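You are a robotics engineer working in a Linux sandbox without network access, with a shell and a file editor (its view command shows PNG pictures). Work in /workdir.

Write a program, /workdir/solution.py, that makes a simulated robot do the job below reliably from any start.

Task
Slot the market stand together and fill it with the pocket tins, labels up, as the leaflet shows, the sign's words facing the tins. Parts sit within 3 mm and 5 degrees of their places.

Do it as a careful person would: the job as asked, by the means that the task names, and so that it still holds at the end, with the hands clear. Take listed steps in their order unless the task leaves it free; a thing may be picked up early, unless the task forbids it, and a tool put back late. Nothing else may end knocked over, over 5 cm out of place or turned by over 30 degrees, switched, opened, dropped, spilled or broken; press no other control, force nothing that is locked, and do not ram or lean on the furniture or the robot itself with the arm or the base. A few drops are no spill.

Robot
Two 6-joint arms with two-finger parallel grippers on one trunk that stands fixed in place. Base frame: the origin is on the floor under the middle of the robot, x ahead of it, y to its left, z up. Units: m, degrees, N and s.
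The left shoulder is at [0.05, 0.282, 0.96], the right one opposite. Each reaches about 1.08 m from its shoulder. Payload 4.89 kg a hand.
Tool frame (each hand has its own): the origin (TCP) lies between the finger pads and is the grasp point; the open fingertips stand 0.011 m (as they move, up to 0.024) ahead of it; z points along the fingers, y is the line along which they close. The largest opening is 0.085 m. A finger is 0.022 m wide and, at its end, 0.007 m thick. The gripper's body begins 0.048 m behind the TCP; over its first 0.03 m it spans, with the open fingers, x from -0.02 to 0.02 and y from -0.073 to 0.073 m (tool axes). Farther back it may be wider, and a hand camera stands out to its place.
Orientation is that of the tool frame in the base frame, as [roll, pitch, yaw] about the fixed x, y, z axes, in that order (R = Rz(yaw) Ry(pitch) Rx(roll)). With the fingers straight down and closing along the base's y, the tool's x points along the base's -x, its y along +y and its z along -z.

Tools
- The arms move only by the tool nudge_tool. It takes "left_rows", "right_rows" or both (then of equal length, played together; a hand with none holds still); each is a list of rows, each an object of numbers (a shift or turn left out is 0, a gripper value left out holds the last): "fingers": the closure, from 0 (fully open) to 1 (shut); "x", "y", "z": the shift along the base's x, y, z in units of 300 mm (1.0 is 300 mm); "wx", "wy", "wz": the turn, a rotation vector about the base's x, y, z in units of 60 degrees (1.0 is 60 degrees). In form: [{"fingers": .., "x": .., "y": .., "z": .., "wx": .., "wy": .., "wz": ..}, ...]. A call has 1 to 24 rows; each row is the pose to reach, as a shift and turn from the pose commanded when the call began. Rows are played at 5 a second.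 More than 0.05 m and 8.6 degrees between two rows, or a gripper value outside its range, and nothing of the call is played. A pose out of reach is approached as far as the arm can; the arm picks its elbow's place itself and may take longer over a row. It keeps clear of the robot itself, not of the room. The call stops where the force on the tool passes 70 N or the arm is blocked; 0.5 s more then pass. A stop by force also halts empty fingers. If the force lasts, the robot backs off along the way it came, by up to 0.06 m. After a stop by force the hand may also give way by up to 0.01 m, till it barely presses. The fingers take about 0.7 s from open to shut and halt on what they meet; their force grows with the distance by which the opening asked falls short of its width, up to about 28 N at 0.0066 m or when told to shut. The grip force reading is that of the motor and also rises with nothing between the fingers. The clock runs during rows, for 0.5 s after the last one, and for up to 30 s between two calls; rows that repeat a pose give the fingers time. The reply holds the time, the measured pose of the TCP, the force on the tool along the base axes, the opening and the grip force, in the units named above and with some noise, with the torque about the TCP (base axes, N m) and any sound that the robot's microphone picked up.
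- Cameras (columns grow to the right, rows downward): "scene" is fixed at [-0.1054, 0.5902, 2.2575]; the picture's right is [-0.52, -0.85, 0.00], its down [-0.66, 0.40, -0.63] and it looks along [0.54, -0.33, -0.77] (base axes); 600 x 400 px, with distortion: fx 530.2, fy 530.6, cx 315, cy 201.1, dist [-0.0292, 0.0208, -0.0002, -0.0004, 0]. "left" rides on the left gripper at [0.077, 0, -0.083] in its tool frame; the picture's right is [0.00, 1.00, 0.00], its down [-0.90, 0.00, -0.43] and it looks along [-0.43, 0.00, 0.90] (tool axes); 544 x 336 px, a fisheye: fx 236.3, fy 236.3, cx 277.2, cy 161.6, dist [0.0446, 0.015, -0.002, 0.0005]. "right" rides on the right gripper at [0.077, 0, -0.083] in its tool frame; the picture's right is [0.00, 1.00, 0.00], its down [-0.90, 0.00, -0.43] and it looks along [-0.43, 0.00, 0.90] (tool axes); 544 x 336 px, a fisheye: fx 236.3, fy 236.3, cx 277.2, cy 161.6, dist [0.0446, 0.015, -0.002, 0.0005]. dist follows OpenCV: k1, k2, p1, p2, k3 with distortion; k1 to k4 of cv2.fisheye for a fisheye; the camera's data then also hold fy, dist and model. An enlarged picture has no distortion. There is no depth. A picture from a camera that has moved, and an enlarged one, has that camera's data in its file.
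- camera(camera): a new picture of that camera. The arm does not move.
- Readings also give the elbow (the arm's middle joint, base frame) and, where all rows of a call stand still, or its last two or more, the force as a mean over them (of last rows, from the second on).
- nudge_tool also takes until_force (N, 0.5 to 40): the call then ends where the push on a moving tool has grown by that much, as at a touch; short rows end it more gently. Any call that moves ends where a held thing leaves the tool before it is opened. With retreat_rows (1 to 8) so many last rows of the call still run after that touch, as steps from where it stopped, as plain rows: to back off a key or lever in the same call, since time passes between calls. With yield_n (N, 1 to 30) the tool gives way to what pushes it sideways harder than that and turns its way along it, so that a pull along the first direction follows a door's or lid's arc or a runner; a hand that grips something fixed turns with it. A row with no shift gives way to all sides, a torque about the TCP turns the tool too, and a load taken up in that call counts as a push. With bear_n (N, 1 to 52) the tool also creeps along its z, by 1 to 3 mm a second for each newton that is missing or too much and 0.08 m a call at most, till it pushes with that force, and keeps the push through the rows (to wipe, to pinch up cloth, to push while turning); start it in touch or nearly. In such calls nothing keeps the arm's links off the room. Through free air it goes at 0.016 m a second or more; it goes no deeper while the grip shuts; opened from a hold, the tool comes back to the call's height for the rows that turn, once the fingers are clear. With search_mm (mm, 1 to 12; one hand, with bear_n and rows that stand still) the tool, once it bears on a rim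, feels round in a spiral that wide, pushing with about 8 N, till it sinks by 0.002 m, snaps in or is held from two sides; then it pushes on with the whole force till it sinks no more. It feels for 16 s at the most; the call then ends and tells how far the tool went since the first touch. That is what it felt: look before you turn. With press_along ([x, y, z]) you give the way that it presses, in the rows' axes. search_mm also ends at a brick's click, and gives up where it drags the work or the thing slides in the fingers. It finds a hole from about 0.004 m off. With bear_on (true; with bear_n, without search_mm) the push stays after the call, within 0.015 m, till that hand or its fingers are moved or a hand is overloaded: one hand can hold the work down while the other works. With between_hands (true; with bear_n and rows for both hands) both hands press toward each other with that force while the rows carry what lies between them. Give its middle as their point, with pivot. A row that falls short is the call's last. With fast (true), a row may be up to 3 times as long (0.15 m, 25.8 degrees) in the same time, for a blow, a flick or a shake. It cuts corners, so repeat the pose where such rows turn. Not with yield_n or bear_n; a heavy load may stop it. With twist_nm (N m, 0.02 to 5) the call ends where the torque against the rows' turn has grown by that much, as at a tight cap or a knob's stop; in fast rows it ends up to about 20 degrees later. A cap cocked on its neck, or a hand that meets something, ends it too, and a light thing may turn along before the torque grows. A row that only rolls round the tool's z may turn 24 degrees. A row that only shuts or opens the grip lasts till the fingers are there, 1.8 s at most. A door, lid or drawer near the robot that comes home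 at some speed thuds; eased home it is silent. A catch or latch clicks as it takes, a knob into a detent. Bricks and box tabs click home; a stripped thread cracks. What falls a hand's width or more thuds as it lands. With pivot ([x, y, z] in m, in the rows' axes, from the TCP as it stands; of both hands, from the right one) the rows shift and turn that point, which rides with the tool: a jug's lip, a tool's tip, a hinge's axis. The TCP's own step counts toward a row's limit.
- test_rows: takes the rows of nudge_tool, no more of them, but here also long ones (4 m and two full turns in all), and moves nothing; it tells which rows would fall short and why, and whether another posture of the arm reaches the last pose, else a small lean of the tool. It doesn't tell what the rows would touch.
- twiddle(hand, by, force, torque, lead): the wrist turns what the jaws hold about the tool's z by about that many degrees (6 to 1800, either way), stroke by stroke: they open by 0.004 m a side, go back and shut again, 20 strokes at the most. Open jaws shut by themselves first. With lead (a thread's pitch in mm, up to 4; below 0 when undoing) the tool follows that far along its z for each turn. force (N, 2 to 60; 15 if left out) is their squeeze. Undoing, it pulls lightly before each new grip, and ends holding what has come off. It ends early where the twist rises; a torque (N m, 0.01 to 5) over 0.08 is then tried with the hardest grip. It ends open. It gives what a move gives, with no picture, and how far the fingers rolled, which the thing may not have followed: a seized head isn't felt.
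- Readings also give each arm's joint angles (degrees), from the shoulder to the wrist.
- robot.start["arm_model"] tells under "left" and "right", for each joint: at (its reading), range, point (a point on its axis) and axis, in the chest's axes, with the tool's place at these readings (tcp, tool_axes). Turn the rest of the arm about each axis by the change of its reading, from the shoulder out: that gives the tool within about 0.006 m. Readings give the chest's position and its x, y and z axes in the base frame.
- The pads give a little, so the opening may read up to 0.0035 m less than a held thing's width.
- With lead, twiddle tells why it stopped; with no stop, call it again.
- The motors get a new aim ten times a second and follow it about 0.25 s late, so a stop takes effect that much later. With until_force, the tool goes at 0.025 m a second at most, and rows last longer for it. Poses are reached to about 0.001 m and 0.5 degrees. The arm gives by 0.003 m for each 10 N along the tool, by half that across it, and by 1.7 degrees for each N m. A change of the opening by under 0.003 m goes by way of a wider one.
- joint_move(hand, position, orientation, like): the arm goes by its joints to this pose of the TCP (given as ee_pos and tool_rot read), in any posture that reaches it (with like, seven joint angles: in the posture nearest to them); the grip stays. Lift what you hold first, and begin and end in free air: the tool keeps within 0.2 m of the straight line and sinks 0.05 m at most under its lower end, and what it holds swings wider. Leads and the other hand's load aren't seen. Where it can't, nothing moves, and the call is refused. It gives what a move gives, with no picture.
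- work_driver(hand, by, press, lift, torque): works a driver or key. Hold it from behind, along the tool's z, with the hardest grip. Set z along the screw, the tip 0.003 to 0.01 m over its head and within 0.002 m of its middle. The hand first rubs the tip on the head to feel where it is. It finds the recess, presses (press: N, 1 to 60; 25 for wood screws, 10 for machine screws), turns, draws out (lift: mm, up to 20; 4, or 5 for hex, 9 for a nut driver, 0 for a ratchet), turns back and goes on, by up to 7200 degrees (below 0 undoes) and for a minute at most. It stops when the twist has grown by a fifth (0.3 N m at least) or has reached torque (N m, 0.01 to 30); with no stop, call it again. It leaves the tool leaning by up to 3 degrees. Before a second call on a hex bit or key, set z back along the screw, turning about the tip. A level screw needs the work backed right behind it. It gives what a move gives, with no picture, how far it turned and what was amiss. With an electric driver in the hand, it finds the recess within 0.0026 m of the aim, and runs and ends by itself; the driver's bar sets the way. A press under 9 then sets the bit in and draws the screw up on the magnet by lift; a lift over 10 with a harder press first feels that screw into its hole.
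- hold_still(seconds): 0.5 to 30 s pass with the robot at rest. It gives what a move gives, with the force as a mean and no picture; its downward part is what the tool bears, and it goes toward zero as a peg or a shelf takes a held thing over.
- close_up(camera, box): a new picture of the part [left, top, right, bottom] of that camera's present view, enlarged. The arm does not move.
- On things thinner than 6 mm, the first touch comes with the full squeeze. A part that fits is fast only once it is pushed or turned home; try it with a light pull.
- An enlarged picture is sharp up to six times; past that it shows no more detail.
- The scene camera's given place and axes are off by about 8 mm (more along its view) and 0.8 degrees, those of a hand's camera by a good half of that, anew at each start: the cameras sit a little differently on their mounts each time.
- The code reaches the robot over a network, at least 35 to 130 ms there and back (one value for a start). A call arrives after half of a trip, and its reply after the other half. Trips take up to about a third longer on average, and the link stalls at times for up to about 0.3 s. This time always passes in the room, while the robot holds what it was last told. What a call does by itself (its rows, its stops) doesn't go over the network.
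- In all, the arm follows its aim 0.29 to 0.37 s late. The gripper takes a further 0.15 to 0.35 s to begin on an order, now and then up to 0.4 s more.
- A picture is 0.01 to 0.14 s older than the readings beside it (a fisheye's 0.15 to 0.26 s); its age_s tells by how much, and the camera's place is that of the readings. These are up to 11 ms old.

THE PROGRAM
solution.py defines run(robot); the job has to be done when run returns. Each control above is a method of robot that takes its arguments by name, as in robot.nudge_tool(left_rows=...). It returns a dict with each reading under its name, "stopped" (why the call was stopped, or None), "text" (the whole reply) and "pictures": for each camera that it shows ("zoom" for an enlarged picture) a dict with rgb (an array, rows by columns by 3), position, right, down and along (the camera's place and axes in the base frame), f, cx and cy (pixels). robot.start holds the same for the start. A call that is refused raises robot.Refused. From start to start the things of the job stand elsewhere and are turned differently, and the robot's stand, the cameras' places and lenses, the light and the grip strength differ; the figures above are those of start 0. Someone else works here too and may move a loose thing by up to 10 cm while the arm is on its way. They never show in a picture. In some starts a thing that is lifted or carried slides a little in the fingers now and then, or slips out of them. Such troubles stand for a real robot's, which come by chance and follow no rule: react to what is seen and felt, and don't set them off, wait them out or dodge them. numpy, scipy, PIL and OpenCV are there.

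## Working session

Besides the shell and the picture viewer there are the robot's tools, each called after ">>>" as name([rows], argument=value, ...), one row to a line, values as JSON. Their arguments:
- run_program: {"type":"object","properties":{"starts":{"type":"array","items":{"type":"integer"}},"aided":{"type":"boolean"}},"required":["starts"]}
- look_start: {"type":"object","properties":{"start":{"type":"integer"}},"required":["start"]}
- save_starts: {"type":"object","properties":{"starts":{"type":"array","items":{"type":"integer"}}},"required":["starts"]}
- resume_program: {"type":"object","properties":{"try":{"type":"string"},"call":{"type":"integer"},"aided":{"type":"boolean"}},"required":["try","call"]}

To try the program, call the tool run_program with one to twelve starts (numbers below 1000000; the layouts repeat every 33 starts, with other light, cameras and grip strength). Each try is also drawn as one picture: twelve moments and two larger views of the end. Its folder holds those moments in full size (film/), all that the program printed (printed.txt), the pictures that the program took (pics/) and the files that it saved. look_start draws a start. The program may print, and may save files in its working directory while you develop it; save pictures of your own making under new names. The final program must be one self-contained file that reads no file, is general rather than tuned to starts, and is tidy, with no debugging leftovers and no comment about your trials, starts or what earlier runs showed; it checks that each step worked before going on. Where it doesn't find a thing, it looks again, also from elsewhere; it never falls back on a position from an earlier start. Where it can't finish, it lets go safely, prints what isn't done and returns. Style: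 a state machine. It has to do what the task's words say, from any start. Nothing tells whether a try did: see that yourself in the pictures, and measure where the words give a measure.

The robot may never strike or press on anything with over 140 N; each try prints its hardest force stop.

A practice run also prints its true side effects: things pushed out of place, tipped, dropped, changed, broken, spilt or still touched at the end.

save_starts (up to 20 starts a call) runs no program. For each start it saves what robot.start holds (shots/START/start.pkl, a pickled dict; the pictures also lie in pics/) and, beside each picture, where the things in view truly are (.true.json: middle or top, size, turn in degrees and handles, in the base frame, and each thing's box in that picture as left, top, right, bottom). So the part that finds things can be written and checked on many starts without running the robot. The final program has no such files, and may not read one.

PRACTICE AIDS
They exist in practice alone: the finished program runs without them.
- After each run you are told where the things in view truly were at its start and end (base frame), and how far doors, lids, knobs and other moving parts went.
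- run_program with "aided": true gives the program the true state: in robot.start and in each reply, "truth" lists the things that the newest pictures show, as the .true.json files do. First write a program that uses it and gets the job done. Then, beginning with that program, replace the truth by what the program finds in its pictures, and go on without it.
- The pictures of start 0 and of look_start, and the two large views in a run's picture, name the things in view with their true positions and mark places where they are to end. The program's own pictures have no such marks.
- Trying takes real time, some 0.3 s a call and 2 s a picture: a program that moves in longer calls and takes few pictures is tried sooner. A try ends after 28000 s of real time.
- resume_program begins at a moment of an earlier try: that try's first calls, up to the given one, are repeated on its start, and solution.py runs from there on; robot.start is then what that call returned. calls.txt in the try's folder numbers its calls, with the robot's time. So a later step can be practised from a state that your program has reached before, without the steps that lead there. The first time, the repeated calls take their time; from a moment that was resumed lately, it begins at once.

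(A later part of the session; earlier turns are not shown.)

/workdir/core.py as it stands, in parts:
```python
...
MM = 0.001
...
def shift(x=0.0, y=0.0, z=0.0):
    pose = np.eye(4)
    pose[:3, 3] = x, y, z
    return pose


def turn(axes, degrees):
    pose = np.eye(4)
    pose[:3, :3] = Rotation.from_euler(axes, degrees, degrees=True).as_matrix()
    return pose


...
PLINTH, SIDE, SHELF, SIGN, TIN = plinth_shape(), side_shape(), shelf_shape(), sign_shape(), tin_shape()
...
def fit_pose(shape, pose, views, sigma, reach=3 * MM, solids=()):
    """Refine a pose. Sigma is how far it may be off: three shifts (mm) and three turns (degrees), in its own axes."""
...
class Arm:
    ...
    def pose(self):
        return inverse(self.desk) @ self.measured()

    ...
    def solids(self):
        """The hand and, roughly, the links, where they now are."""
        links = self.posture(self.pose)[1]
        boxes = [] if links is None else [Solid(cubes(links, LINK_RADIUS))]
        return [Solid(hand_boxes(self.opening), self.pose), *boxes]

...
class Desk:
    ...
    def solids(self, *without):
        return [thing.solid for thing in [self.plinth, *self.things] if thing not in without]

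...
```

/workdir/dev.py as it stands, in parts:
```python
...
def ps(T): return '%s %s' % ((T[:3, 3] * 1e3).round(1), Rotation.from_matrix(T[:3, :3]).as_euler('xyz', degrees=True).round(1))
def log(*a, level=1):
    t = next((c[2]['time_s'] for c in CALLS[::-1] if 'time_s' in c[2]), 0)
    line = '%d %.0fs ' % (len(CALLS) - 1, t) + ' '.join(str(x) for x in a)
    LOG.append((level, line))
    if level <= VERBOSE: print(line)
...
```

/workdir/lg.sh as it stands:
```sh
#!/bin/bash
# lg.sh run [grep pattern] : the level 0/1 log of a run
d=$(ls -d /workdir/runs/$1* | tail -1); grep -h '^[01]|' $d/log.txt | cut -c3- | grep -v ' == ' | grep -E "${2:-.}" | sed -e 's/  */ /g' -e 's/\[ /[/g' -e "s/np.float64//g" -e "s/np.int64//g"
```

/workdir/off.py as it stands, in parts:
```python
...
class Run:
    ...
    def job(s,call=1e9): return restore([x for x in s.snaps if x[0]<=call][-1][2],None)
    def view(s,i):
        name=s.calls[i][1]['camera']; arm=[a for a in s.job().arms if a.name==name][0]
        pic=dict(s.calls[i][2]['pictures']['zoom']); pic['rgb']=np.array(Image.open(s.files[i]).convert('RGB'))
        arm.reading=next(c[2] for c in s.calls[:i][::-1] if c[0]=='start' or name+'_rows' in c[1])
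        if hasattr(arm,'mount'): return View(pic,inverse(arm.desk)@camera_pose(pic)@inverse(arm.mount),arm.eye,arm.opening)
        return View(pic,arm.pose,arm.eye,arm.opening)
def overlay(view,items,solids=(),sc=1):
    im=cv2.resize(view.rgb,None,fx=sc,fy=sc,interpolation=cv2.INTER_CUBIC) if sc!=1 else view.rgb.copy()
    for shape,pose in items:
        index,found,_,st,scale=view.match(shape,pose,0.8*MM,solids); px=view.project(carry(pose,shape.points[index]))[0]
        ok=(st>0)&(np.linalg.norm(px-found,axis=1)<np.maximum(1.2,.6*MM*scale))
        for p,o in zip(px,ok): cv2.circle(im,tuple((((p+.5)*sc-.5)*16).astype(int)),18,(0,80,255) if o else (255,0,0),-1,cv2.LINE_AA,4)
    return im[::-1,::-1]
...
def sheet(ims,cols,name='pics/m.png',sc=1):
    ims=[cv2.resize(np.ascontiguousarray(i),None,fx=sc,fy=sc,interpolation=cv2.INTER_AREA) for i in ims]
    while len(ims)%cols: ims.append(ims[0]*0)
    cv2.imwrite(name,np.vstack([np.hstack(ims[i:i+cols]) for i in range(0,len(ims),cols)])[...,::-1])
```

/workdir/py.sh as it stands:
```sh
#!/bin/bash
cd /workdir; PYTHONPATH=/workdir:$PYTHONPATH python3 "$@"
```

>>> run_program(starts=[200,201,202,204])

```text
start 200: the program ran to its end; ended at 612 s after 205 calls; force stops 0; side effects: none; picture: runs/030_start200/film.png
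truly, at the start (base frame, m): stand plinth middle [0.838, 0.002, 0.751], turned -90.0 degrees; stepped side middle [0.84, -0.37, 0.825], turned -90.0 degrees; stepped side middle [0.84, -0.422, 0.825], turned -90.0 degrees; tin shelf middle [0.817, 0.409, 0.762], turned 0.0 degrees; calendula pocket tin middle [0.653, -0.406, 0.749], turned -76.0 degrees; calendula pocket tin middle [0.743, -0.269, 0.758], turned 45.0 degrees; calendula pocket tin middle [0.917, -0.192, 0.758], turned -16.0 degrees; tin shelf middle [0.817, 0.331, 0.762], turned 0.0 degrees; comfrey pocket tin middle [0.644, -0.082, 0.749], turned -146.0 degrees; comfrey pocket tin middle [0.836, -0.312, 0.758], turned 47.0 degrees; comfrey pocket tin middle [0.917, -0.252, 0.758], turned 84.0 degrees; tin shelf middle [0.817, 0.253, 0.762], turned 0.0 degrees; lavender pocket tin middle [0.832, -0.221, 0.758], turned 23.0 degrees; lavender pocket tin middle [0.666, 0.0, 0.749], turned 140.0 degrees; lavender pocket tin middle [0.647, -0.256, 0.749], turned 146.0 degrees; green sign middle [0.817, 0.183, 0.78], turned 0.0 degrees
truly, at the end (base frame, m): stand plinth middle [0.838, 0.002, 0.751], turned -90.0 degrees; stepped side middle [0.845, 0.1, 0.824], turned -90.0 degrees; stepped side middle [0.844, -0.096, 0.824], turned -90.0 degrees; tin shelf middle [0.773, 0.001, 0.787], turned -90.0 degrees; calendula pocket tin middle [1.347, -0.131, 0.76], turned 37.0 degrees; calendula pocket tin middle [0.743, -0.269, 0.758], turned 45.0 degrees; calendula pocket tin middle [0.917, -0.192, 0.758], turned -16.0 degrees; tin shelf middle [0.831, 0.002, 0.817], turned -90.0 degrees; comfrey pocket tin middle [0.644, -0.082, 0.749], turned -146.0 degrees; comfrey pocket tin middle [0.836, -0.312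, 0.758], turned 47.0 degrees; comfrey pocket tin middle [0.917, -0.252, 0.758], turned 84.0 degrees; tin shelf middle [0.889, 0.001, 0.847], turned -90.0 degrees; lavender pocket tin middle [0.832, -0.221, 0.758], turned 23.0 degrees; lavender pocket tin middle [0.666, 0.0, 0.749], turned 140.0 degrees; lavender pocket tin middle [0.647, -0.256, 0.749], turned 146.0 degrees; green sign middle [0.82, 0.181, 0.78], turned 1.0 degrees
60 137s DROP right side [   5.9 -101.1   34.1] [-0.5  0.   0.1]
125 273s DROP top shelf [-136.3  242.5   74. ] [  0.4  -0.1 -13.6]
159 362s DROP calendula tin 1 [  -4.5 -255.   103.8] [  0.6  84.8 148.7]
Not done: calendula tin 1, comfrey tin 1, sign
205 612s cpu 245 s

start 201: the program ran to its end; ended at 667 s after 284 calls; force stops 0; side effects: none; picture: runs/030_start201/film.png
truly, at the start (base frame, m): stand plinth middle [0.838, 0.002, 0.751], turned -90.0 degrees; stepped side middle [0.837, -0.357, 0.825], turned -90.0 degrees; stepped side middle [0.837, -0.409, 0.825], turned -90.0 degrees; tin shelf middle [0.806, 0.401, 0.762], turned 8.0 degrees; calendula pocket tin middle [0.767, -0.298, 0.758], turned 128.0 degrees; calendula pocket tin middle [0.658, -0.23, 0.749], turned -57.0 degrees; calendula pocket tin middle [0.913, -0.179, 0.758], turned -16.0 degrees; tin shelf middle [0.817, 0.324, 0.762], turned 8.0 degrees; comfrey pocket tin middle [0.67, 0.004, 0.749], turned -175.0 degrees; comfrey pocket tin middle [0.681, -0.124, 0.749], turned 177.0 degrees; comfrey pocket tin middle [0.913, -0.239, 0.758], turned 84.0 degrees; tin shelf middle [0.827, 0.247, 0.762], turned 8.0 degrees; lavender pocket tin middle [0.765, -0.208, 0.758], turned -112.0 degrees; lavender pocket tin middle [0.657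, -0.342, 0.749], turned 27.0 degrees; lavender pocket tin middle [0.913, -0.299, 0.758], turned -176.0 degrees; green sign middle [0.836, 0.177, 0.78], turned 8.0 degrees
truly, at the end (base frame, m): stand plinth middle [0.838, 0.002, 0.751], turned -90.0 degrees; stepped side middle [0.844, -0.096, 0.824], turned -90.0 degrees; stepped side middle [0.845, 0.1, 0.824], turned -90.0 degrees; tin shelf middle [0.774, 0.002, 0.787], turned -90.0 degrees; calendula pocket tin middle [0.767, -0.298, 0.758], turned 128.0 degrees; calendula pocket tin middle [0.775, 0.062, 0.797], turned -154.0 degrees; calendula pocket tin middle [0.913, -0.178, 0.758], turned -16.0 degrees; tin shelf middle [0.832, 0.002, 0.817], turned -90.0 degrees; comfrey pocket tin middle [0.831, 0.061, 0.827], turned 126.0 degrees; comfrey pocket tin middle [0.681, -0.124, 0.749], turned 177.0 degrees; comfrey pocket tin middle [0.913, -0.238, 0.758], turned 84.0 degrees; tin shelf middle [0.89, 0.002, 0.847], turned -90.0 degrees; lavender pocket tin middle [0.758, -0.204, 0.758], turned -123.0 degrees; lavender pocket tin middle [0.657, -0.342, 0.749], turned 27.0 degrees; lavender pocket tin middle [0.913, -0.298, 0.758], turned -176.0 degrees; green sign middle [0.932, 0.001, 0.899], turned -90.0 degrees
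62 149s DROP right side [  7.5 -99.9  33.6] [0.2 0.1 0.4]
134 308s DROP top shelf [-110.7  168.7   96.7] [  0.2  -0.1 -41.6]
169 379s DROP calendula tin 1 [  -2.3 -254.8   76.7] [ -1.6  85.3 146.2]
213 494s DROP comfrey tin 1 [   0.9 -239.3  105.9] [  -1.2   85.3 -177.5]
245 571s DROP sign [-58.9 173.2 100.4] [ 0.3 -0.3 -7.7]
The stand is assembled and filled.
284 667s cpu 134 s

start 202: the program ran to its end; ended at 988 s after 386 calls; force stops 0; side effects: none; picture: runs/030_start202/film.png
truly, at the start (base frame, m): stand plinth middle [0.838, -0.048, 0.751], turned -90.0 degrees; stepped side middle [0.837, -0.418, 0.825], turned -90.0 degrees; stepped side middle [0.837, -0.47, 0.825], turned -90.0 degrees; tin shelf middle [0.824, 0.335, 0.762], turned -3.0 degrees; calendula pocket tin middle [0.659, -0.036, 0.749], turned -77.0 degrees; calendula pocket tin middle [0.713, -0.373, 0.758], turned 120.0 degrees; calendula pocket tin middle [0.913, -0.24, 0.758], turned -16.0 degrees; tin shelf middle [0.82, 0.257, 0.762], turned -3.0 degrees; comfrey pocket tin middle [0.753, -0.24, 0.758], turned 10.0 degrees; comfrey pocket tin middle [0.833, -0.36, 0.758], turned 47.0 degrees; comfrey pocket tin middle [1.011, -0.361, 0.749], turned -67.0 degrees; tin shelf middle [0.816, 0.18, 0.762], turned -3.0 degrees; lavender pocket tin middle [0.833, -0.24, 0.758], turned 110.0 degrees; lavender pocket tin middle [0.661, -0.242, 0.749], turned 110.0 degrees; lavender pocket tin middle [0.672, -0.136, 0.749], turned -64.0 degrees; green sign middle [0.813, 0.11, 0.78], turned -3.0 degrees
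truly, at the end (base frame, m): stand plinth middle [0.838, -0.048, 0.751], turned -90.0 degrees; stepped side middle [0.846, 0.049, 0.824], turned -90.0 degrees; stepped side middle [0.844, -0.147, 0.824], turned -90.0 degrees; tin shelf middle [0.774, -0.048, 0.787], turned 89.0 degrees; calendula pocket tin middle [0.659, -0.036, 0.749], turned -77.0 degrees; calendula pocket tin middle [0.773, -0.109, 0.797], turned -55.0 degrees; calendula pocket tin middle [0.913, -0.241, 0.758], turned -16.0 degrees; tin shelf middle [0.832, -0.048, 0.817], turned -91.0 degrees; comfrey pocket tin middle [0.834, 0.012, 0.827], turned 62.0 degrees; comfrey pocket tin middle [0.832, -0.361, 0.758], turned 48.0 degrees; comfrey pocket tin middle [1.011, -0.361, 0.749], turned -67.0 degrees; tin shelf middle [0.89, -0.049, 0.847], turned -91.0 degrees; lavender pocket tin middle [0.833, -0.241, 0.758], turned 110.0 degrees; lavender pocket tin middle [0.661, -0.242, 0.749], turned 110.0 degrees; lavender pocket tin middle [0.672, -0.136, 0.749], turned -64.0 degrees; green sign middle [0.932, -0.048, 0.899], turned -90.0 degrees
60 144s DROP right side [   2.8 -333.1   30.3] [-0.4  0.  -0.4]
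106 261s DROP lowest shelf [-64.6   1.4  66.4] [  0.1   0.  -90.5]
242 554s DROP calendula tin 1 [  -5.1 -258.3  105.7] [  0.6  85.3 146.3]
284 644s DROP comfrey tin 1 [  -5.8 -257.3  105.2] [ -2.4  85.  143.2]
324 763s DROP sign [-40.9  65.8 162.6] [  0.4   0.1 -83.1]
The stand is assembled and filled.
386 988s cpu 270 s

start 204: the program ran to its end; ended at 723 s after 303 calls; force stops 0; side effects: none; picture: runs/030_start204/film.png
truly, at the start (base frame, m): stand plinth middle [0.838, 0.002, 0.751], turned -90.0 degrees; stepped side middle [0.823, -0.365, 0.825], turned -92.0 degrees; stepped side middle [0.822, -0.417, 0.825], turned -92.0 degrees; tin shelf middle [0.823, 0.411, 0.762], turned -2.0 degrees; calendula pocket tin middle [0.823, -0.247, 0.758], turned -92.0 degrees; calendula pocket tin middle [0.727, -0.243, 0.758], turned 69.0 degrees; calendula pocket tin middle [0.904, -0.189, 0.758], turned -18.0 degrees; tin shelf middle [0.82, 0.333, 0.762], turned -2.0 degrees; comfrey pocket tin middle [0.67, -0.311, 0.754], turned -126.0 degrees; comfrey pocket tin middle [0.821, -0.307, 0.758], turned 45.0 degrees; comfrey pocket tin middle [0.903, -0.249, 0.758], turned 82.0 degrees; tin shelf middle [0.817, 0.255, 0.762], turned -2.0 degrees; lavender pocket tin middle [0.77, -0.179, 0.758], turned -86.0 degrees; lavender pocket tin middle [0.673, -0.173, 0.754], turned -19.0 degrees; lavender pocket tin middle [0.901, -0.309, 0.758], turned -178.0 degrees; green sign middle [0.815, 0.185, 0.78], turned -2.0 degrees
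truly, at the end (base frame, m): stand plinth middle [0.838, 0.002, 0.751], turned -90.0 degrees; stepped side middle [0.844, -0.096, 0.824], turned -90.0 degrees; stepped side middle [0.844, 0.1, 0.824], turned -90.0 degrees; tin shelf middle [0.773, 0.001, 0.787], turned -90.0 degrees; calendula pocket tin middle [0.823, -0.247, 0.758], turned -92.0 degrees; calendula pocket tin middle [0.773, 0.061, 0.797], turned 24.0 degrees; calendula pocket tin middle [0.904, -0.189, 0.758], turned -18.0 degrees; tin shelf middle [0.831, 0.002, 0.817], turned -90.0 degrees; comfrey pocket tin middle [0.854, -0.284, 0.769], turned 28.0 degrees; comfrey pocket tin middle [0.821, -0.307, 0.758], turned 45.0 degrees; comfrey pocket tin middle [0.833, 0.062, 0.827], turned 69.0 degrees; tin shelf middle [0.889, 0.001, 0.847], turned -90.0 degrees; lavender pocket tin middle [0.77, -0.179, 0.758], turned -86.0 degrees; lavender pocket tin middle [0.672, -0.173, 0.754], turned -19.0 degrees; lavender pocket tin middle [0.902, -0.31, 0.758], turned -177.0 degrees; green sign middle [0.932, 0.003, 0.899], turned -90.0 degrees
41 96s DROP left side [ 8.1 98.8 34.2] [ 0.1 -0.1  0.1]
92 202s DROP lowest shelf [-176.3  146.6   67.4] [  3.2  -8.8 -56.7]
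165 354s DROP calendula tin 1 [  -3.  -255.6   75.6] [  1.6  85.4 150.3]
212 470s DROP comfrey tin 1 [  -4.1 -255.1   74.5] [  2.8  84.8 151.3]
245 559s DROP sign [-61.3  99.8 142.5] [  0.2   0.3 -67.9]
The stand is assembled and filled.
303 723s cpu 171 s
```

```bash
cd /workdir && for n in 200 201 202 204; do echo "== $n"; ./lg.sh 030_start$n 'DROP|found fallen|offer|take over|swivel|HALT|cost inf|SOUND' | cut -c1-150; done; ./lg.sh 030_start202 | sed -n '/DROP lowest/,/top shelf cost/p' | grep -v support | cut -c1-140 | head -60
```

```text
== 200
60 137s DROP right side [5.9 -101.1 34.1] [-0.5 0. 0.1]
60 137s HALTED the held thing left the tool
125 273s DROP top shelf [-136.3 242.5 74. ] [0.4 -0.1 -13.6]
125 273s HALTED the held thing left the tool
128 277s found fallen shelf [-159.4 281.5 -12.4] [-1.9 -6. -1.2] 0.98 242
159 362s DROP calendula tin 1 [-4.5 -255. 103.8] [0.6 84.8 148.7]
159 362s HALTED the held thing left the tool
165 384s found fallen tin [-10.6 -124.4 22.7] [130.7 -0.4 0.3] 0.95 38
177 429s found fallen tin [-20.9 -54.5 64.6] [0.6 1.4 0. ] 0.89 48
183 454s found fallen tin [-20.8 -64.7 64.5] [-1.2 1.1 -0. ] 0.83 45
189 481s found fallen tin [-63. 26.7 50.6] [-0.5 -0. -0. ] 0.67 35
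194 523s found fallen tin [-68.4 72. 51.3] [1.9 0.9 0. ] 1.00 48
198 560s found fallen tin [-81.2 68.3 51.3] [0.9 1.1 0. ] 0.92 49
204 598s found fallen tin [-82.5 52. 60.1] [142.8 -1. 100.9] 0.69 47
== 201
62 149s DROP right side [7.5 -99.9 33.6] [0.2 0.1 0.4]
62 149s HALTED the held thing left the tool
65 153s found fallen side [2.5 -145.8 -16.8] [-52.1 -0. 0.2] 0.80 319
134 308s DROP top shelf [-110.7 168.7 96.7] [0.2 -0.1 -41.6]
134 308s HALTED the held thing left the tool
169 379s DROP calendula tin 1 [-2.3 -254.8 76.7] [-1.6 85.3 146.2]
169 379s HALTED the held thing left the tool
173 386s found fallen tin [-45.4 -234.7 7.3] [-178.8 0.5 0.1] 0.87 69
182 418s swivel [1.2 0.5 0.2] [-0.3 0. -0. ] 0.87 66
183 424s offer ('[-117.4 -1.2 199.5] [118.4 -56.8 -174.8]', '[1. 1.7 30.9] [180. 10. 60.]')
184 424s swivel [1.2 0.5 0.3] [-0.6 -1.3 -0. ] 0.84 63
187 434s take over [0.4 0.6 -2.5] [-0.1 0.4 0. ] 0.98 51
212 492s SOUND ['heard: thud']
213 494s DROP comfrey tin 1 [0.9 -239.3 105.9] [-1.2 85.3 -177.5]
213 494s HALTED the held thing left the tool
244 570s SOUND ['heard: thud']
245 571s DROP sign [-58.9 173.2 100.4] [0.3 -0.3 -7.7]
245 571s HALTED the held thing left the tool
== 202
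60 144s DROP right side [2.8 -333.1 30.3] [-0.4 0. -0.4]
60 144s HALTED the held thing left the tool
63 148s found fallen side [2.7 -411.3 7.5] [-90.6 0.5 2.2] 0.82 285
72 185s swivel [0.2 -0.9 -0.4] [-0.7 0.2 0.1] 0.91 179
73 191s offer ('[-118.4 47.6 200.4] [134.3 -22.7 -170.1]', '[45. 0. 70.] [180. 30. 180.]')
74 191s swivel [-0.1 -0.1 0. ] [-0.2 0.1 0.1] 0.86 168
76 196s take over [0.2 1.4 -1. ] [0.8 -1.1 -0.6] 0.81 253
106 261s DROP lowest shelf [-64.6 1.4 66.4] [0.1 0. -90.5]
106 261s HALTED the held thing left the tool
110 270s found fallen shelf [-144.7 15.3 8.7] [-177.8 0.1 -91.9] 1.00 156
120 312s swivel [-0.2 1.1 0.9] [-0.2 -1. 0.1] 0.90 78
121 319s offer ('[-119. 47. 199.5] [84.1 -29.9 33.7]', '[0. 0. 16.5] [180. 0. 180.]')
122 319s swivel [0.2 0.2 1.1] [-0. 0. -0.] 0.98 84
124 324s take over [-0.1 2. -3.5] [-0.1 0.7 -1. ] 0.92 201
241 552s SOUND ['heard: thud']
242 554s DROP calendula tin 1 [-5.1 -258.3 105.7] [0.6 85.3 146.3]
242 554s HALTED the held thing left the tool
283 641s SOUND ['heard: thud']
284 644s DROP comfrey tin 1 [-5.8 -257.3 105.2] [-2.4 85. 143.2]
284 644s HALTED the held thing left the tool
288 652s found fallen tin [-5.6 -246.4 1.9] [89.1 0.1 -92.5] 0.79 71
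297 688s swivel [0.2 -0.3 0.4] [1.8 -1.1 -42. ] 0.97 29
298 695s offer ('[-118.5 48.2 200.2] [130. 0. 150.4]', '[1.4 -1.4 30.9] [180. 10. -45.]')
299 695s swivel [-0.6 -0.2 0.4] [1.2 -2. -6. ] 1.00 29
301 700s take over [-1.9 0.2 -1.2] [-0.6 -0.4 0. ] 0.98 43
324 763s DROP sign [-40.9 65.8 162.6] [0.4 0.1 -83.1]
324 763s HALTED the held thing left the tool
327 769s found fallen sign [-101.4 126.6 34.2] [-86.7 -19.8 -99.5] 0.80 201
333 812s found fallen sign [-102.2 124.9 35.3] [-86.7 -18.7 -99.1] 0.79 209
339 851s found fallen sign [-100.5 124.4 32.9] [-88.7 -14.7 -98.1] 0.92 213
348 898s swivel [-0.3 -1.2 -0.3] [-1. 0.2 -0.7] 0.91 138
349 903s offer ('[-119.1 46.7 200. ] [134. 22.5 51.1]', '[20. 0. 30.] [180. 20. -0.]')
350 903s swivel [-0.1 0.3 0. ] [0.2 0. 0.2] 0.93 141
352 909s take over [-0.4 -0.1 -1.3] [-0.7 -0.3 -0.7] 0.92 145
== 204
40 94s SOUND ['heard: thud']
41 96s DROP left side [8.1 98.8 34.2] [0.1 -0.1 0.1]
41 96s HALTED the held thing left the tool
92 202s DROP lowest shelf [-176.3 146.6 67.4] [3.2 -8.8 -56.7]
92 202s HALTED the held thing left the tool
95 206s found fallen shelf [-188.2 174. -11.5] [1.4 -8.6 -29.1] 0.98 242
165 354s DROP calendula tin 1 [-3. -255.6 75.6] [1.6 85.4 150.3]
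165 354s HALTED the held thing left the tool
169 362s found fallen tin [-140.9 -238.1 6.8] [-175.2 -6.9 -0.1] 1.00 59
178 396s swivel [0.4 0.1 -0.9] [0.2 -0.5 0. ] 0.94 75
179 403s offer ('[-118. -1. 199.9] [-84.1 30.1 -27.1]', '[-1. -1.7 30.9] [-180. 10. -120.]')
180 403s swivel [0.3 0.1 -0.7] [-0.1 -0.1 0. ] 0.86 69
182 407s take over [0.3 0.3 -2.4] [0.3 -0.4 -0. ] 1.00 51
212 470s DROP comfrey tin 1 [-4.1 -255.1 74.5] [2.8 84.8 151.3]
212 470s HALTED the held thing left the tool
216 478s found fallen tin [17.4 -278.3 -5. ] [92. -0. 28.5] 0.80 70
245 559s DROP sign [-61.3 99.8 142.5] [0.2 0.3 -67.9]
245 559s HALTED the held thing left the tool
248 565s found fallen sign [-105. 142.6 27.5] [-80.6 -19.7 -108.3] 0.86 222
257 612s swivel [-0.6 -1.9 -0.3] [-1.9 0.7 -1.2] 0.89 150
260 627s offer ('[-117.5 -3. 199.4] [129.9 -0.2 -29.7]', '[20. 0. 30.] [180. -25. 180.]')
261 627s swivel [-0.1 0.4 0. ] [-0. -0. 0.4] 0.96 162
264 634s take over [0.2 -1.6 -1.9] [-0.5 -0.1 -0. ] 0.96 152
106 261s DROP lowest shelf [-64.6 1.4 66.4] [0.1 0. -90.5]
106 261s HALTED the held thing left the tool
110 270s found fallen shelf [-144.7 15.3 8.7] [-177.8 0.1 -91.9] 1.00 156
110 270s lowest shelf cost -55.6 ('left', '[-144.7 15.3 8.7] [-177.8 0.1 -91.9]', '[-30. 0. -11.] [0. 0. 180.]')
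113 298s inspect ('[-144.7 13.8 8.7] [-176.2 -0.3 -92.1]', (0.99), (170))
115 303s approach [-144.8 13.9 9.2] [-176.5 -0.1 -92. ] [99. 98.] 318 [-30. 0. -11.] [0. 0. 180.]
117 307s grasp None [0.3 0.2 -0.2] [-0.1 0.2 0.2] [-0.6 -0.4 -0.4]
118 310s closed 51.9 35.8 [-1.4 1.3 3.4]
119 312s lifted 51.9 [-0.1 -0.4 -0.1]
120 312s swivel [-0.2 1.1 0.9] [-0.2 -1. 0.1] 0.90 78
121 319s offer ('[-119. 47. 199.5] [84.1 -29.9 33.7]', '[0. 0. 16.5] [180. 0. 180.]')
122 319s swivel [0.2 0.2 1.1] [-0. 0. -0.] 0.98 84
124 324s take over [-0.1 2. -3.5] [-0.1 0.7 -1. ] 0.92 201
126 329s grasp None [0.4 0.6 0.1] [0.2 0. 0.2] [0.2 -0.3 -0.6]
127 331s closed 51.8 35.3 [-1.3 0.3 1.5]
131 341s carry lowest shelf 0.6 [0. 0. 0.] [0. 0. 180.]
135 353s in hand [-0.1 -0.2 -0.3] [0. -0. -0.1] [95.] 129 pad right 1.0
137 358s peck [-0. 1.1 9.3] [0.1 0. 0.2] [-0.5 -0.6 0.4]
140 361s in hand [0. -0. -0.] [0. -0. -0.] [97.] 132 pad right 1.0
143 366s peck [0.1 -0.8 12.8] [0.1 -0.1 0. ] [-0.1 0.6 1. ]
146 371s peck [-0.3 0.7 9.3] [0.2 0.1 0.2] [-1. 0.1 -0.2]
149 374s in hand [0. -0. -0.] [0. -0. -0.] [97.] 132 pad right 1.0
152 379s peck [0.5 -1.5 12.8] [0.2 0. 0.2] [0.2 0.8 0.2]
155 384s peck [-2. -0.5 10.3] [0.3 -0.1 -0.3] [-0. 0.7 0.9]
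158 388s peck [1.9 0.2 13. ] [-0.5 0.1 -0.2] [0.2 -0.4 0.4]
163 395s verify [-2. 0.4 13.5] [0.1 0.1 179.7] [94. 95.] 441
165 398s verify [-2.1 1. 13. ] [-0.2 -0.1 179.7] [95. 88.] 470
167 403s verify [-2. 1. 13.1] [-0.1 0. 179.7] [86. 95.] 464
167 403s lowest shelf cost -82.6 ('right', '[-62.4 3.5 32.9] [-0.1 0. 89.3]', '[0. 0. 16.5] [180. 0. 180.]')
169 407s inspect ('[-62.6 3.6 32.2] [-0.2 -0.2 89.4]', (0.94), (249))
171 410s approach [-63.2 3.5 32.9] [0.1 -0. 89.3] [94. 96.] 460 [-0. 0. 16.5] [-180. 0. -180.]
173 415s grasp None [-0.4 0.4 0.4] [-0.3 0. 0. ] [0.3 0. -0.1]
174 417s closed 52.1 35.4 [0.3 0.2 -0.3]
175 420s lifted 52.1 [0.9 -0.6 -1.5]
175 420s carry lowest shelf 0.6 [0. 0. 0.] [0. 0. 180.]
177 421s in hand [-0.3 -0. -0.4] [-0.1 -0.1 0. ] [98.] 135 pad right 1.0
179 426s peck [0. 0.3 10.5] [-0.2 0. 0.3] [-0.7 -0.3 0.8]
182 431s peck [0.5 -0.7 12.7] [0.1 0.1 -0.1] [-0.6 -0.2 0.4]
185 436s peck [-0.1 0.9 9. ] [0.1 0.1 0.1] [-2. -0.7 0.7]
186 438s peck [-1.5 0.9 -0.5] [-0.3 0.2 0.2] [-1.2 -0.8 5.5]
191 445s verify [1.4 -0.5 0.7] [0.1 0.1 -179.9] [67. 95.] 362
191 445s middle shelf cost 11.1 ('left', '[-22. 306. -4.9] [0. 0. -2.8]', '[0. 0. 18.6] [180. 15. 180.]')
194 452s inspect ('[-21.8 305.4 -5.2] [-0.1 -0.3 -2.6]', (0.95), (249))
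196 455s approach [-22.3 306.1 -4.4] [0.3 -0. -2.8] [93. 94.] 466 [0. 0. 18.6] [180. 15. 180.]
198 460s grasp None [0.8 -0.1 0.1] [0.2 -0.1 0.1] [-0.1 0.6 0.3]
199 463s closed 52.0 35.4 [-1.1 -0.7 -0.8]
200 465s lifted 52.0 [0.1 -0.2 -1. ]
200 465s carry middle shelf 0.6 [0. 0. 0.] [0. 0. 0.]
203 471s in hand [-0.5 -1.1 -0.9] [0. -0.2 -0.5] [90.] 189 pad left 0.9
205 478s peck [0.1 -0.1 -0.1] [0.2 0.1 0. ] [-0. 0.1 0.7]
210 485s verify [0.1 -0.2 -0.5] [0.5 -0.3 -0.2] [91. 97.] 437
210 485s top shelf cost 20.1 ('left', '[-25.7 228.1 -4.8] [-0. 0. -2.8]', '[0. 0. 18.8] [-180. 40. -180.]')
```

```bash
cd /workdir && ./lg.sh 030_start202 | sed -n '/DROP lowest/,/middle shelf cost/p' | grep -E 'support' | cut -c1-140 | head; ./lg.sh 030_start202 | sed -n '/DROP sign/,/swivel/p' | cut -c1-150; ./lg.sh 030_start202 'verify' | head -3; cat > _v.py <<'EOF'
from off import *
r=Run('030_start202'); ims=[]
for i in (135,163,327,330):
    v=r.view(i); job=r.job(i); D=job.desk
    items=[(t.shape,t.pose) for t in D.things if t.shape is not TIN and (t.place or t is job.thing)]
    ims.append(overlay(v,items,[]))
sheet(ims,2,sc=1.2)
EOF
./py.sh _v.py
```

```text
135 353s support [-0.7 -0.6 -0. ] [0.1 -0. 0. ] [68.] 15
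135 353s support [-1.2 -0.3 -0. ] [0. 0. -0.] [36.] 21
140 361s support [-0.2 0.3 0. ] [-0. 0. 0.] [] 11
140 361s support [-1.7 0.5 -0. ] [-0.1 -0. -0. ] [29.] 14
149 374s support [-0.2 0.3 0. ] [-0. 0. 0.] [] 10
149 374s support [-1.3 0.6 -0. ] [-0.1 -0. -0. ] [28.] 13
177 421s support [-0.8 -0.5 -0. ] [0.1 -0. 0. ] [50.] 11
177 421s support [-0.9 -0.1 -0. ] [-0. -0. -0.] [33.] 19
324 763s DROP sign [-40.9 65.8 162.6] [0.4 0.1 -83.1]
324 763s HALTED the held thing left the tool
327 769s found fallen sign [-101.4 126.6 34.2] [-86.7 -19.8 -99.5] 0.80 201
327 769s sign cost -58.9 ('left', '[-101.4 126.6 34.2] [-86.7 -19.8 -99.5]', '[-20. -16.3 31. ] [90. 0. -180.]')
329 801s inspect ('[-101.3 125.8 34.9] [-86.7 -17.2 -98.5]', (0.68), (161))
329 801s sign face -1.0 0.44 2553
331 807s approach [-100.6 126. 34.7] [-87.8 -17.6 -98.6] [60. 38.] 229 [-20. -16.3 31. ] [90. -0. 180.]
333 812s found fallen sign [-102.2 124.9 35.3] [-86.7 -18.7 -99.1] 0.79 209
333 812s sign cost -58.9 ('left', '[-102.2 124.9 35.3] [-86.7 -18.7 -99.1]', '[-20. -16.3 31. ] [90. 0. 180.]')
335 842s inspect ('[-101.9 125.5 35.1] [-86.8 -17.3 -98.5]', (0.65), (154))
335 842s sign face -1.0 0.44 2553
337 849s approach [-100.8 125.8 34.2] [-87.7 -17.8 -98.7] [59. 39.] 230 [-20. -16.3 31. ] [90. 0. 180.]
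339 851s found fallen sign [-100.5 124.4 32.9] [-88.7 -14.7 -98.1] 0.92 213
339 851s sign cost -58.7 ('left', '[-100.5 124.4 32.9] [-88.7 -14.7 -98.1]', '[-20. -16.3 31. ] [90. 0. 180.]')
341 882s inspect ('[-100.1 124.1 31.7] [-87.2 -15.2 -97.3]', (0.77), (185))
341 882s sign face -1.0 0.43 2553
343 888s approach [-99.4 124.6 31.7] [-87.8 -16.1 -98.2] [67. 87.] 359 [-20. -16.3 31. ] [90. 0. 180.]
345 893s grasp None [-0.4 0.5 -0.2] [0.1 0.1 -0.1] [0.5 -0.8 0.6]
346 896s closed 62.0 35.9 [0. 0. -0.1]
347 898s lifted 62.0 [-0.3 -0.8 -0.7]
348 898s swivel [-0.3 -1.2 -0.3] [-1. 0.2 -0.7] 0.91 138
49 121s verify [2.8 -0.1 -2.3] [-0. -0.4 -0.2] [83. 70.] 439
94 235s verify [-0.5 -0.6 1.7] [-0.1 0. -0.3] [73. 73.] 449
163 395s verify [-2. 0.4 13.5] [0.1 0.1 179.7] [94. 95.] 441Traceback (most recent call last):
  File "/workdir/_v.py", line 4, in <module>
    v=r.view(i); job=r.job(i); D=job.desk
  File "/workdir/off.py", line 11, in view
    name=s.calls[i][1]['camera']; arm=[a for a in s.job().arms if a.name==name][0]
         ~~~~~~~~~~~~~^^^^^^^^^^
KeyError: 'camera'
```

View /workdir/pics/m.png

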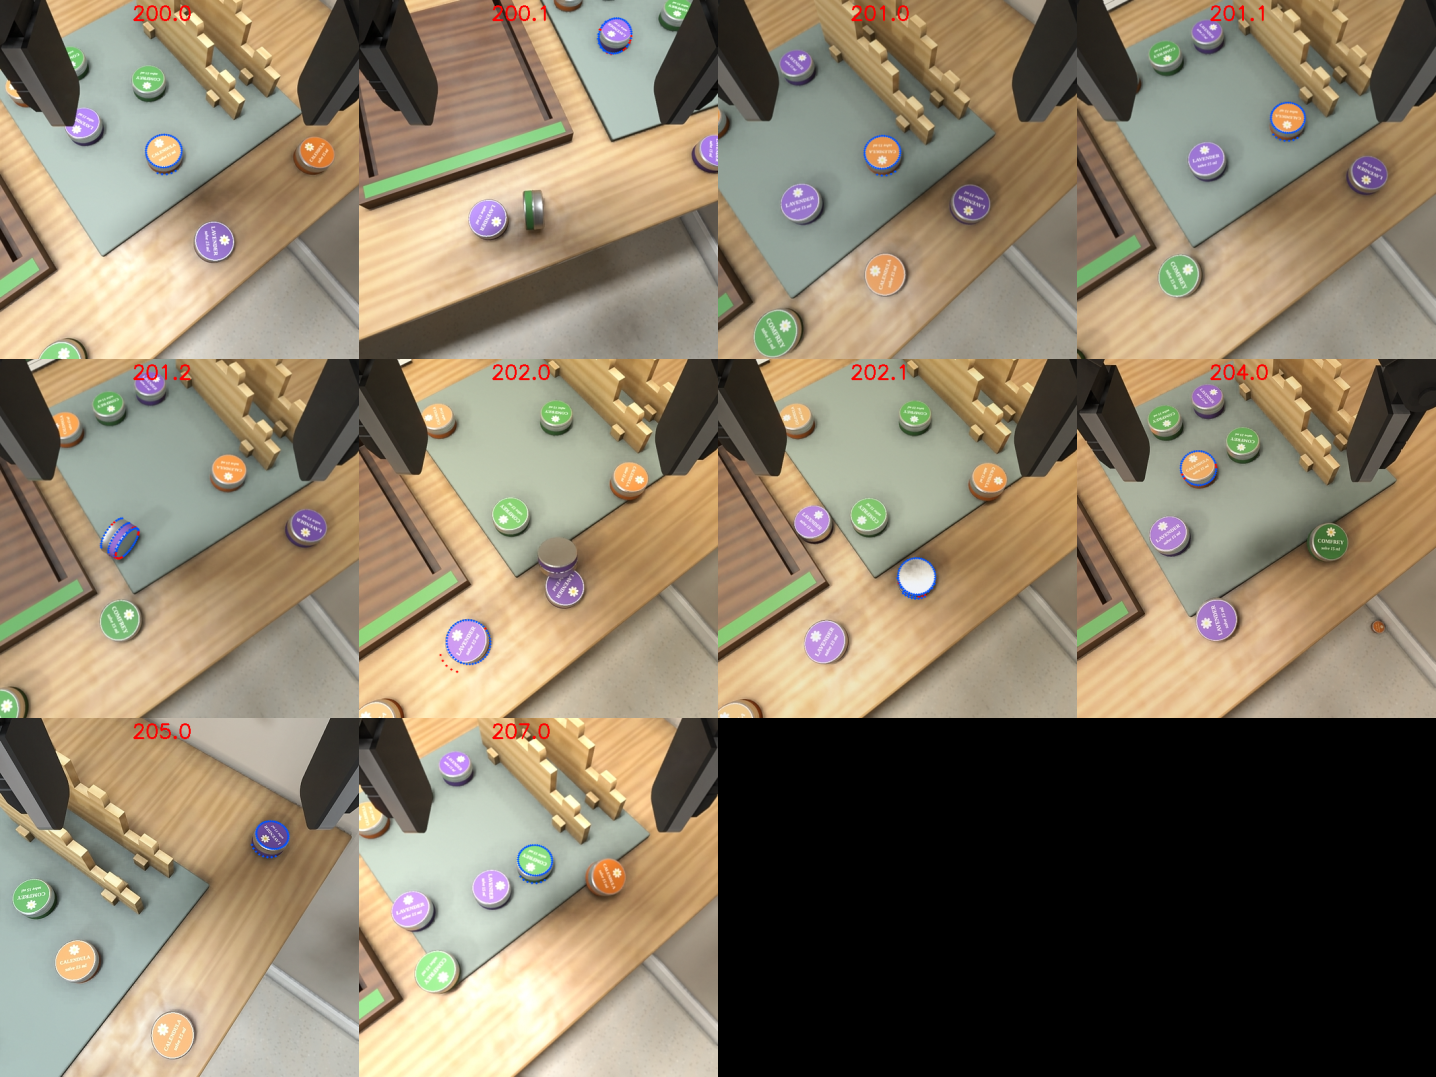

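```bash
cd /workdir && cat > _v.py <<'EOF'
import glob,re,numpy as np
for kind in ('side','shelf','tin'):
    V=[]
    for d in sorted(glob.glob('runs/02[1456]*')+glob.glob('runs/030*')):
        cur=None
        for l in open(d+'/log.txt'):
            if ' carry ' in l: cur=l
            if ' verify ' in l and cur and kind in cur:
                v=[[float(x) for x in g.split()] for g in re.findall(r'\[([-0-9. e]+)\]',l)]
                if abs(v[0][2])<3: V.append(v[0]+v[1])
    V=np.array(V); V[:,5]=(V[:,5]+90)%180-90
    print(kind,len(V),'mean',V.mean(0).round(2),'sd',V.std(0).round(2),'max',abs(V).max(0).round(1))
from off import *
r=Run('030_start202'); job=r.job(328); t=job.thing; v=r.view(329); v2=r.view(331); S=job.desk.solids(t)
for reach in (4,8):
  for ax,dg in zip("xxxyyyy",(0,-5,5,-4,4,-8,8)):
    g=t.pose@shift(*t.shape.middle)@turn(ax,dg)@shift(*-t.shape.middle)
    f=fit_pose(t.shape,g,[v],(6,6,6,5,5,5),reach*MM,S); f2=fit_pose(t.shape,f.pose,[v,v2],(3,3,3,3,3,3),2*MM,S); f3=fit_pose(t.shape,f.pose,[v,v2],(3,3,3,3,3,3),5*MM,S)
    print(reach,ax,dg,ps(f.pose),'%.2f'%f.support,f.count,'|',np.array(f2.shares)*100,np.array(f3.shares)*100,ps(f3.pose))
sheet([overlay(v,[(t.shape,f3.pose)],S),overlay(v2,[(t.shape,f3.pose)],S)],2)
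EOF
./py.sh _v.py
```

```text
side 64 mean [ 0.08  0.42  0.78  0.16 -0.    0.14] sd [1.1  0.49 0.95 0.11 0.23 0.16] max [2.8 2.5 2.9 0.4 0.7 0.4]
shelf 96 mean [ 0.02  0.03 -0.16  0.1  -0.07  0.1 ] sd [0.54 0.64 0.39 0.26 0.13 0.21] max [1.5 2.  1.3 1.1 0.5 0.6]
tin 114 mean [ 3.900e-01  2.000e-01 -1.000e-02 -1.500e-01  2.000e-02  2.013e+01] sd [ 0.69  0.76  0.41  0.35  0.24 19.04] max [ 2.4  2.3  1.   1.3  0.9 45. ]
4 x 0 [-101.3  125.8   34.9] [-86.7 -17.2 -98.5] 0.68 161 | [60.3 37.7] [71.1 86. ] [-98.9 124.8  31.7] [-88.  -16.2 -98.1]
4 x -5 [-101.4  125.8   35. ] [-86.9 -17.2 -98.5] 0.68 160 | [60.3 37.7] [71.5 86. ] [-98.9 124.7  31.7] [-88.  -16.1 -98.1]
4 x 5 [-99.5 124.2  31.2] [-86.6 -15.3 -97.4] 0.78 186 | [71.5 85.5] [72.  85.5] [-98.9 124.7  31.6] [-87.8 -16.1 -98.1]
4 y -4 [-103.8  126.4   38.8] [-93.  -18.7 -96. ] 0.32 77 | [32.5 21.1] [34.6 23.2] [-103.3  125.7   36.8] [-91.5 -18.1 -96.1]
4 y 4 [-99.7 124.6  30.4] [-85.3 -16.2 -98. ] 0.77 184 | [71.5 85.5] [71.5 85.5] [-98.9 124.7  31.5] [-87.7 -16.1 -98.1]
4 y -8 [-100.4  122.2   35. ] [-92.2 -18.6 -90.8] 0.18 43 | [17.2 18.2] [21.8 24.1] [-100.1  122.9   36.3] [-91.3 -17.5 -93.2]
4 y 8 [-100.   130.5   30.7] [ -84.2  -17.9 -106.6] 0.21 49 | [20.7 13.4] [18.1 19.7] [-98.7 128.4  27.4] [ -82.5  -17.9 -105.2]
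8 x 0 [-99.5 124.2  31.5] [-87.  -15.2 -97.3] 0.78 186 | [71.5 85.5] [71.5 85.5] [-98.9 124.7  31.6] [-87.8 -16.2 -98.1]
8 x -5 [-99.5 124.2  31.6] [-87.2 -15.2 -97.3] 0.79 188 | [71.5 85.5] [71.5 85.5] [-98.9 124.7  31.6] [-87.9 -16.1 -98.1]
8 x 5 [-99.5 124.1  31.3] [-86.8 -15.2 -97.3] 0.77 183 | [71.5 85.5] [71.5 85.5] [-98.9 124.7  31.6] [-87.8 -16.1 -98.1]
8 y -4 [-99.5 124.2  31.5] [-87.  -15.1 -97.3] 0.78 186 | [71.1 85.5] [71.5 85.5] [-98.9 124.7  31.6] [-87.8 -16.1 -98.1]
8 y 4 [-99.5 124.2  31.4] [-86.9 -15.3 -97.3] 0.78 186 | [71.1 85.5] [71.5 85.5] [-98.9 124.7  31.6] [-87.8 -16.1 -98.1]
8 y -8 [-99.1 126.6  34.5] [-93.6 -21.3 -94.8] 0.25 59 | [22.8 21.7] [46.4 75. ] [-98.7 126.   35.9] [-92.8 -17.3 -98.2]
8 y 8 [-100.4  126.6   29.1] [ -81.   -18.2 -102. ] 0.31 74 | [59.1 52.5] [71.5 85.5] [-98.9 124.7  31.4] [-87.6 -16.2 -98.1]
```

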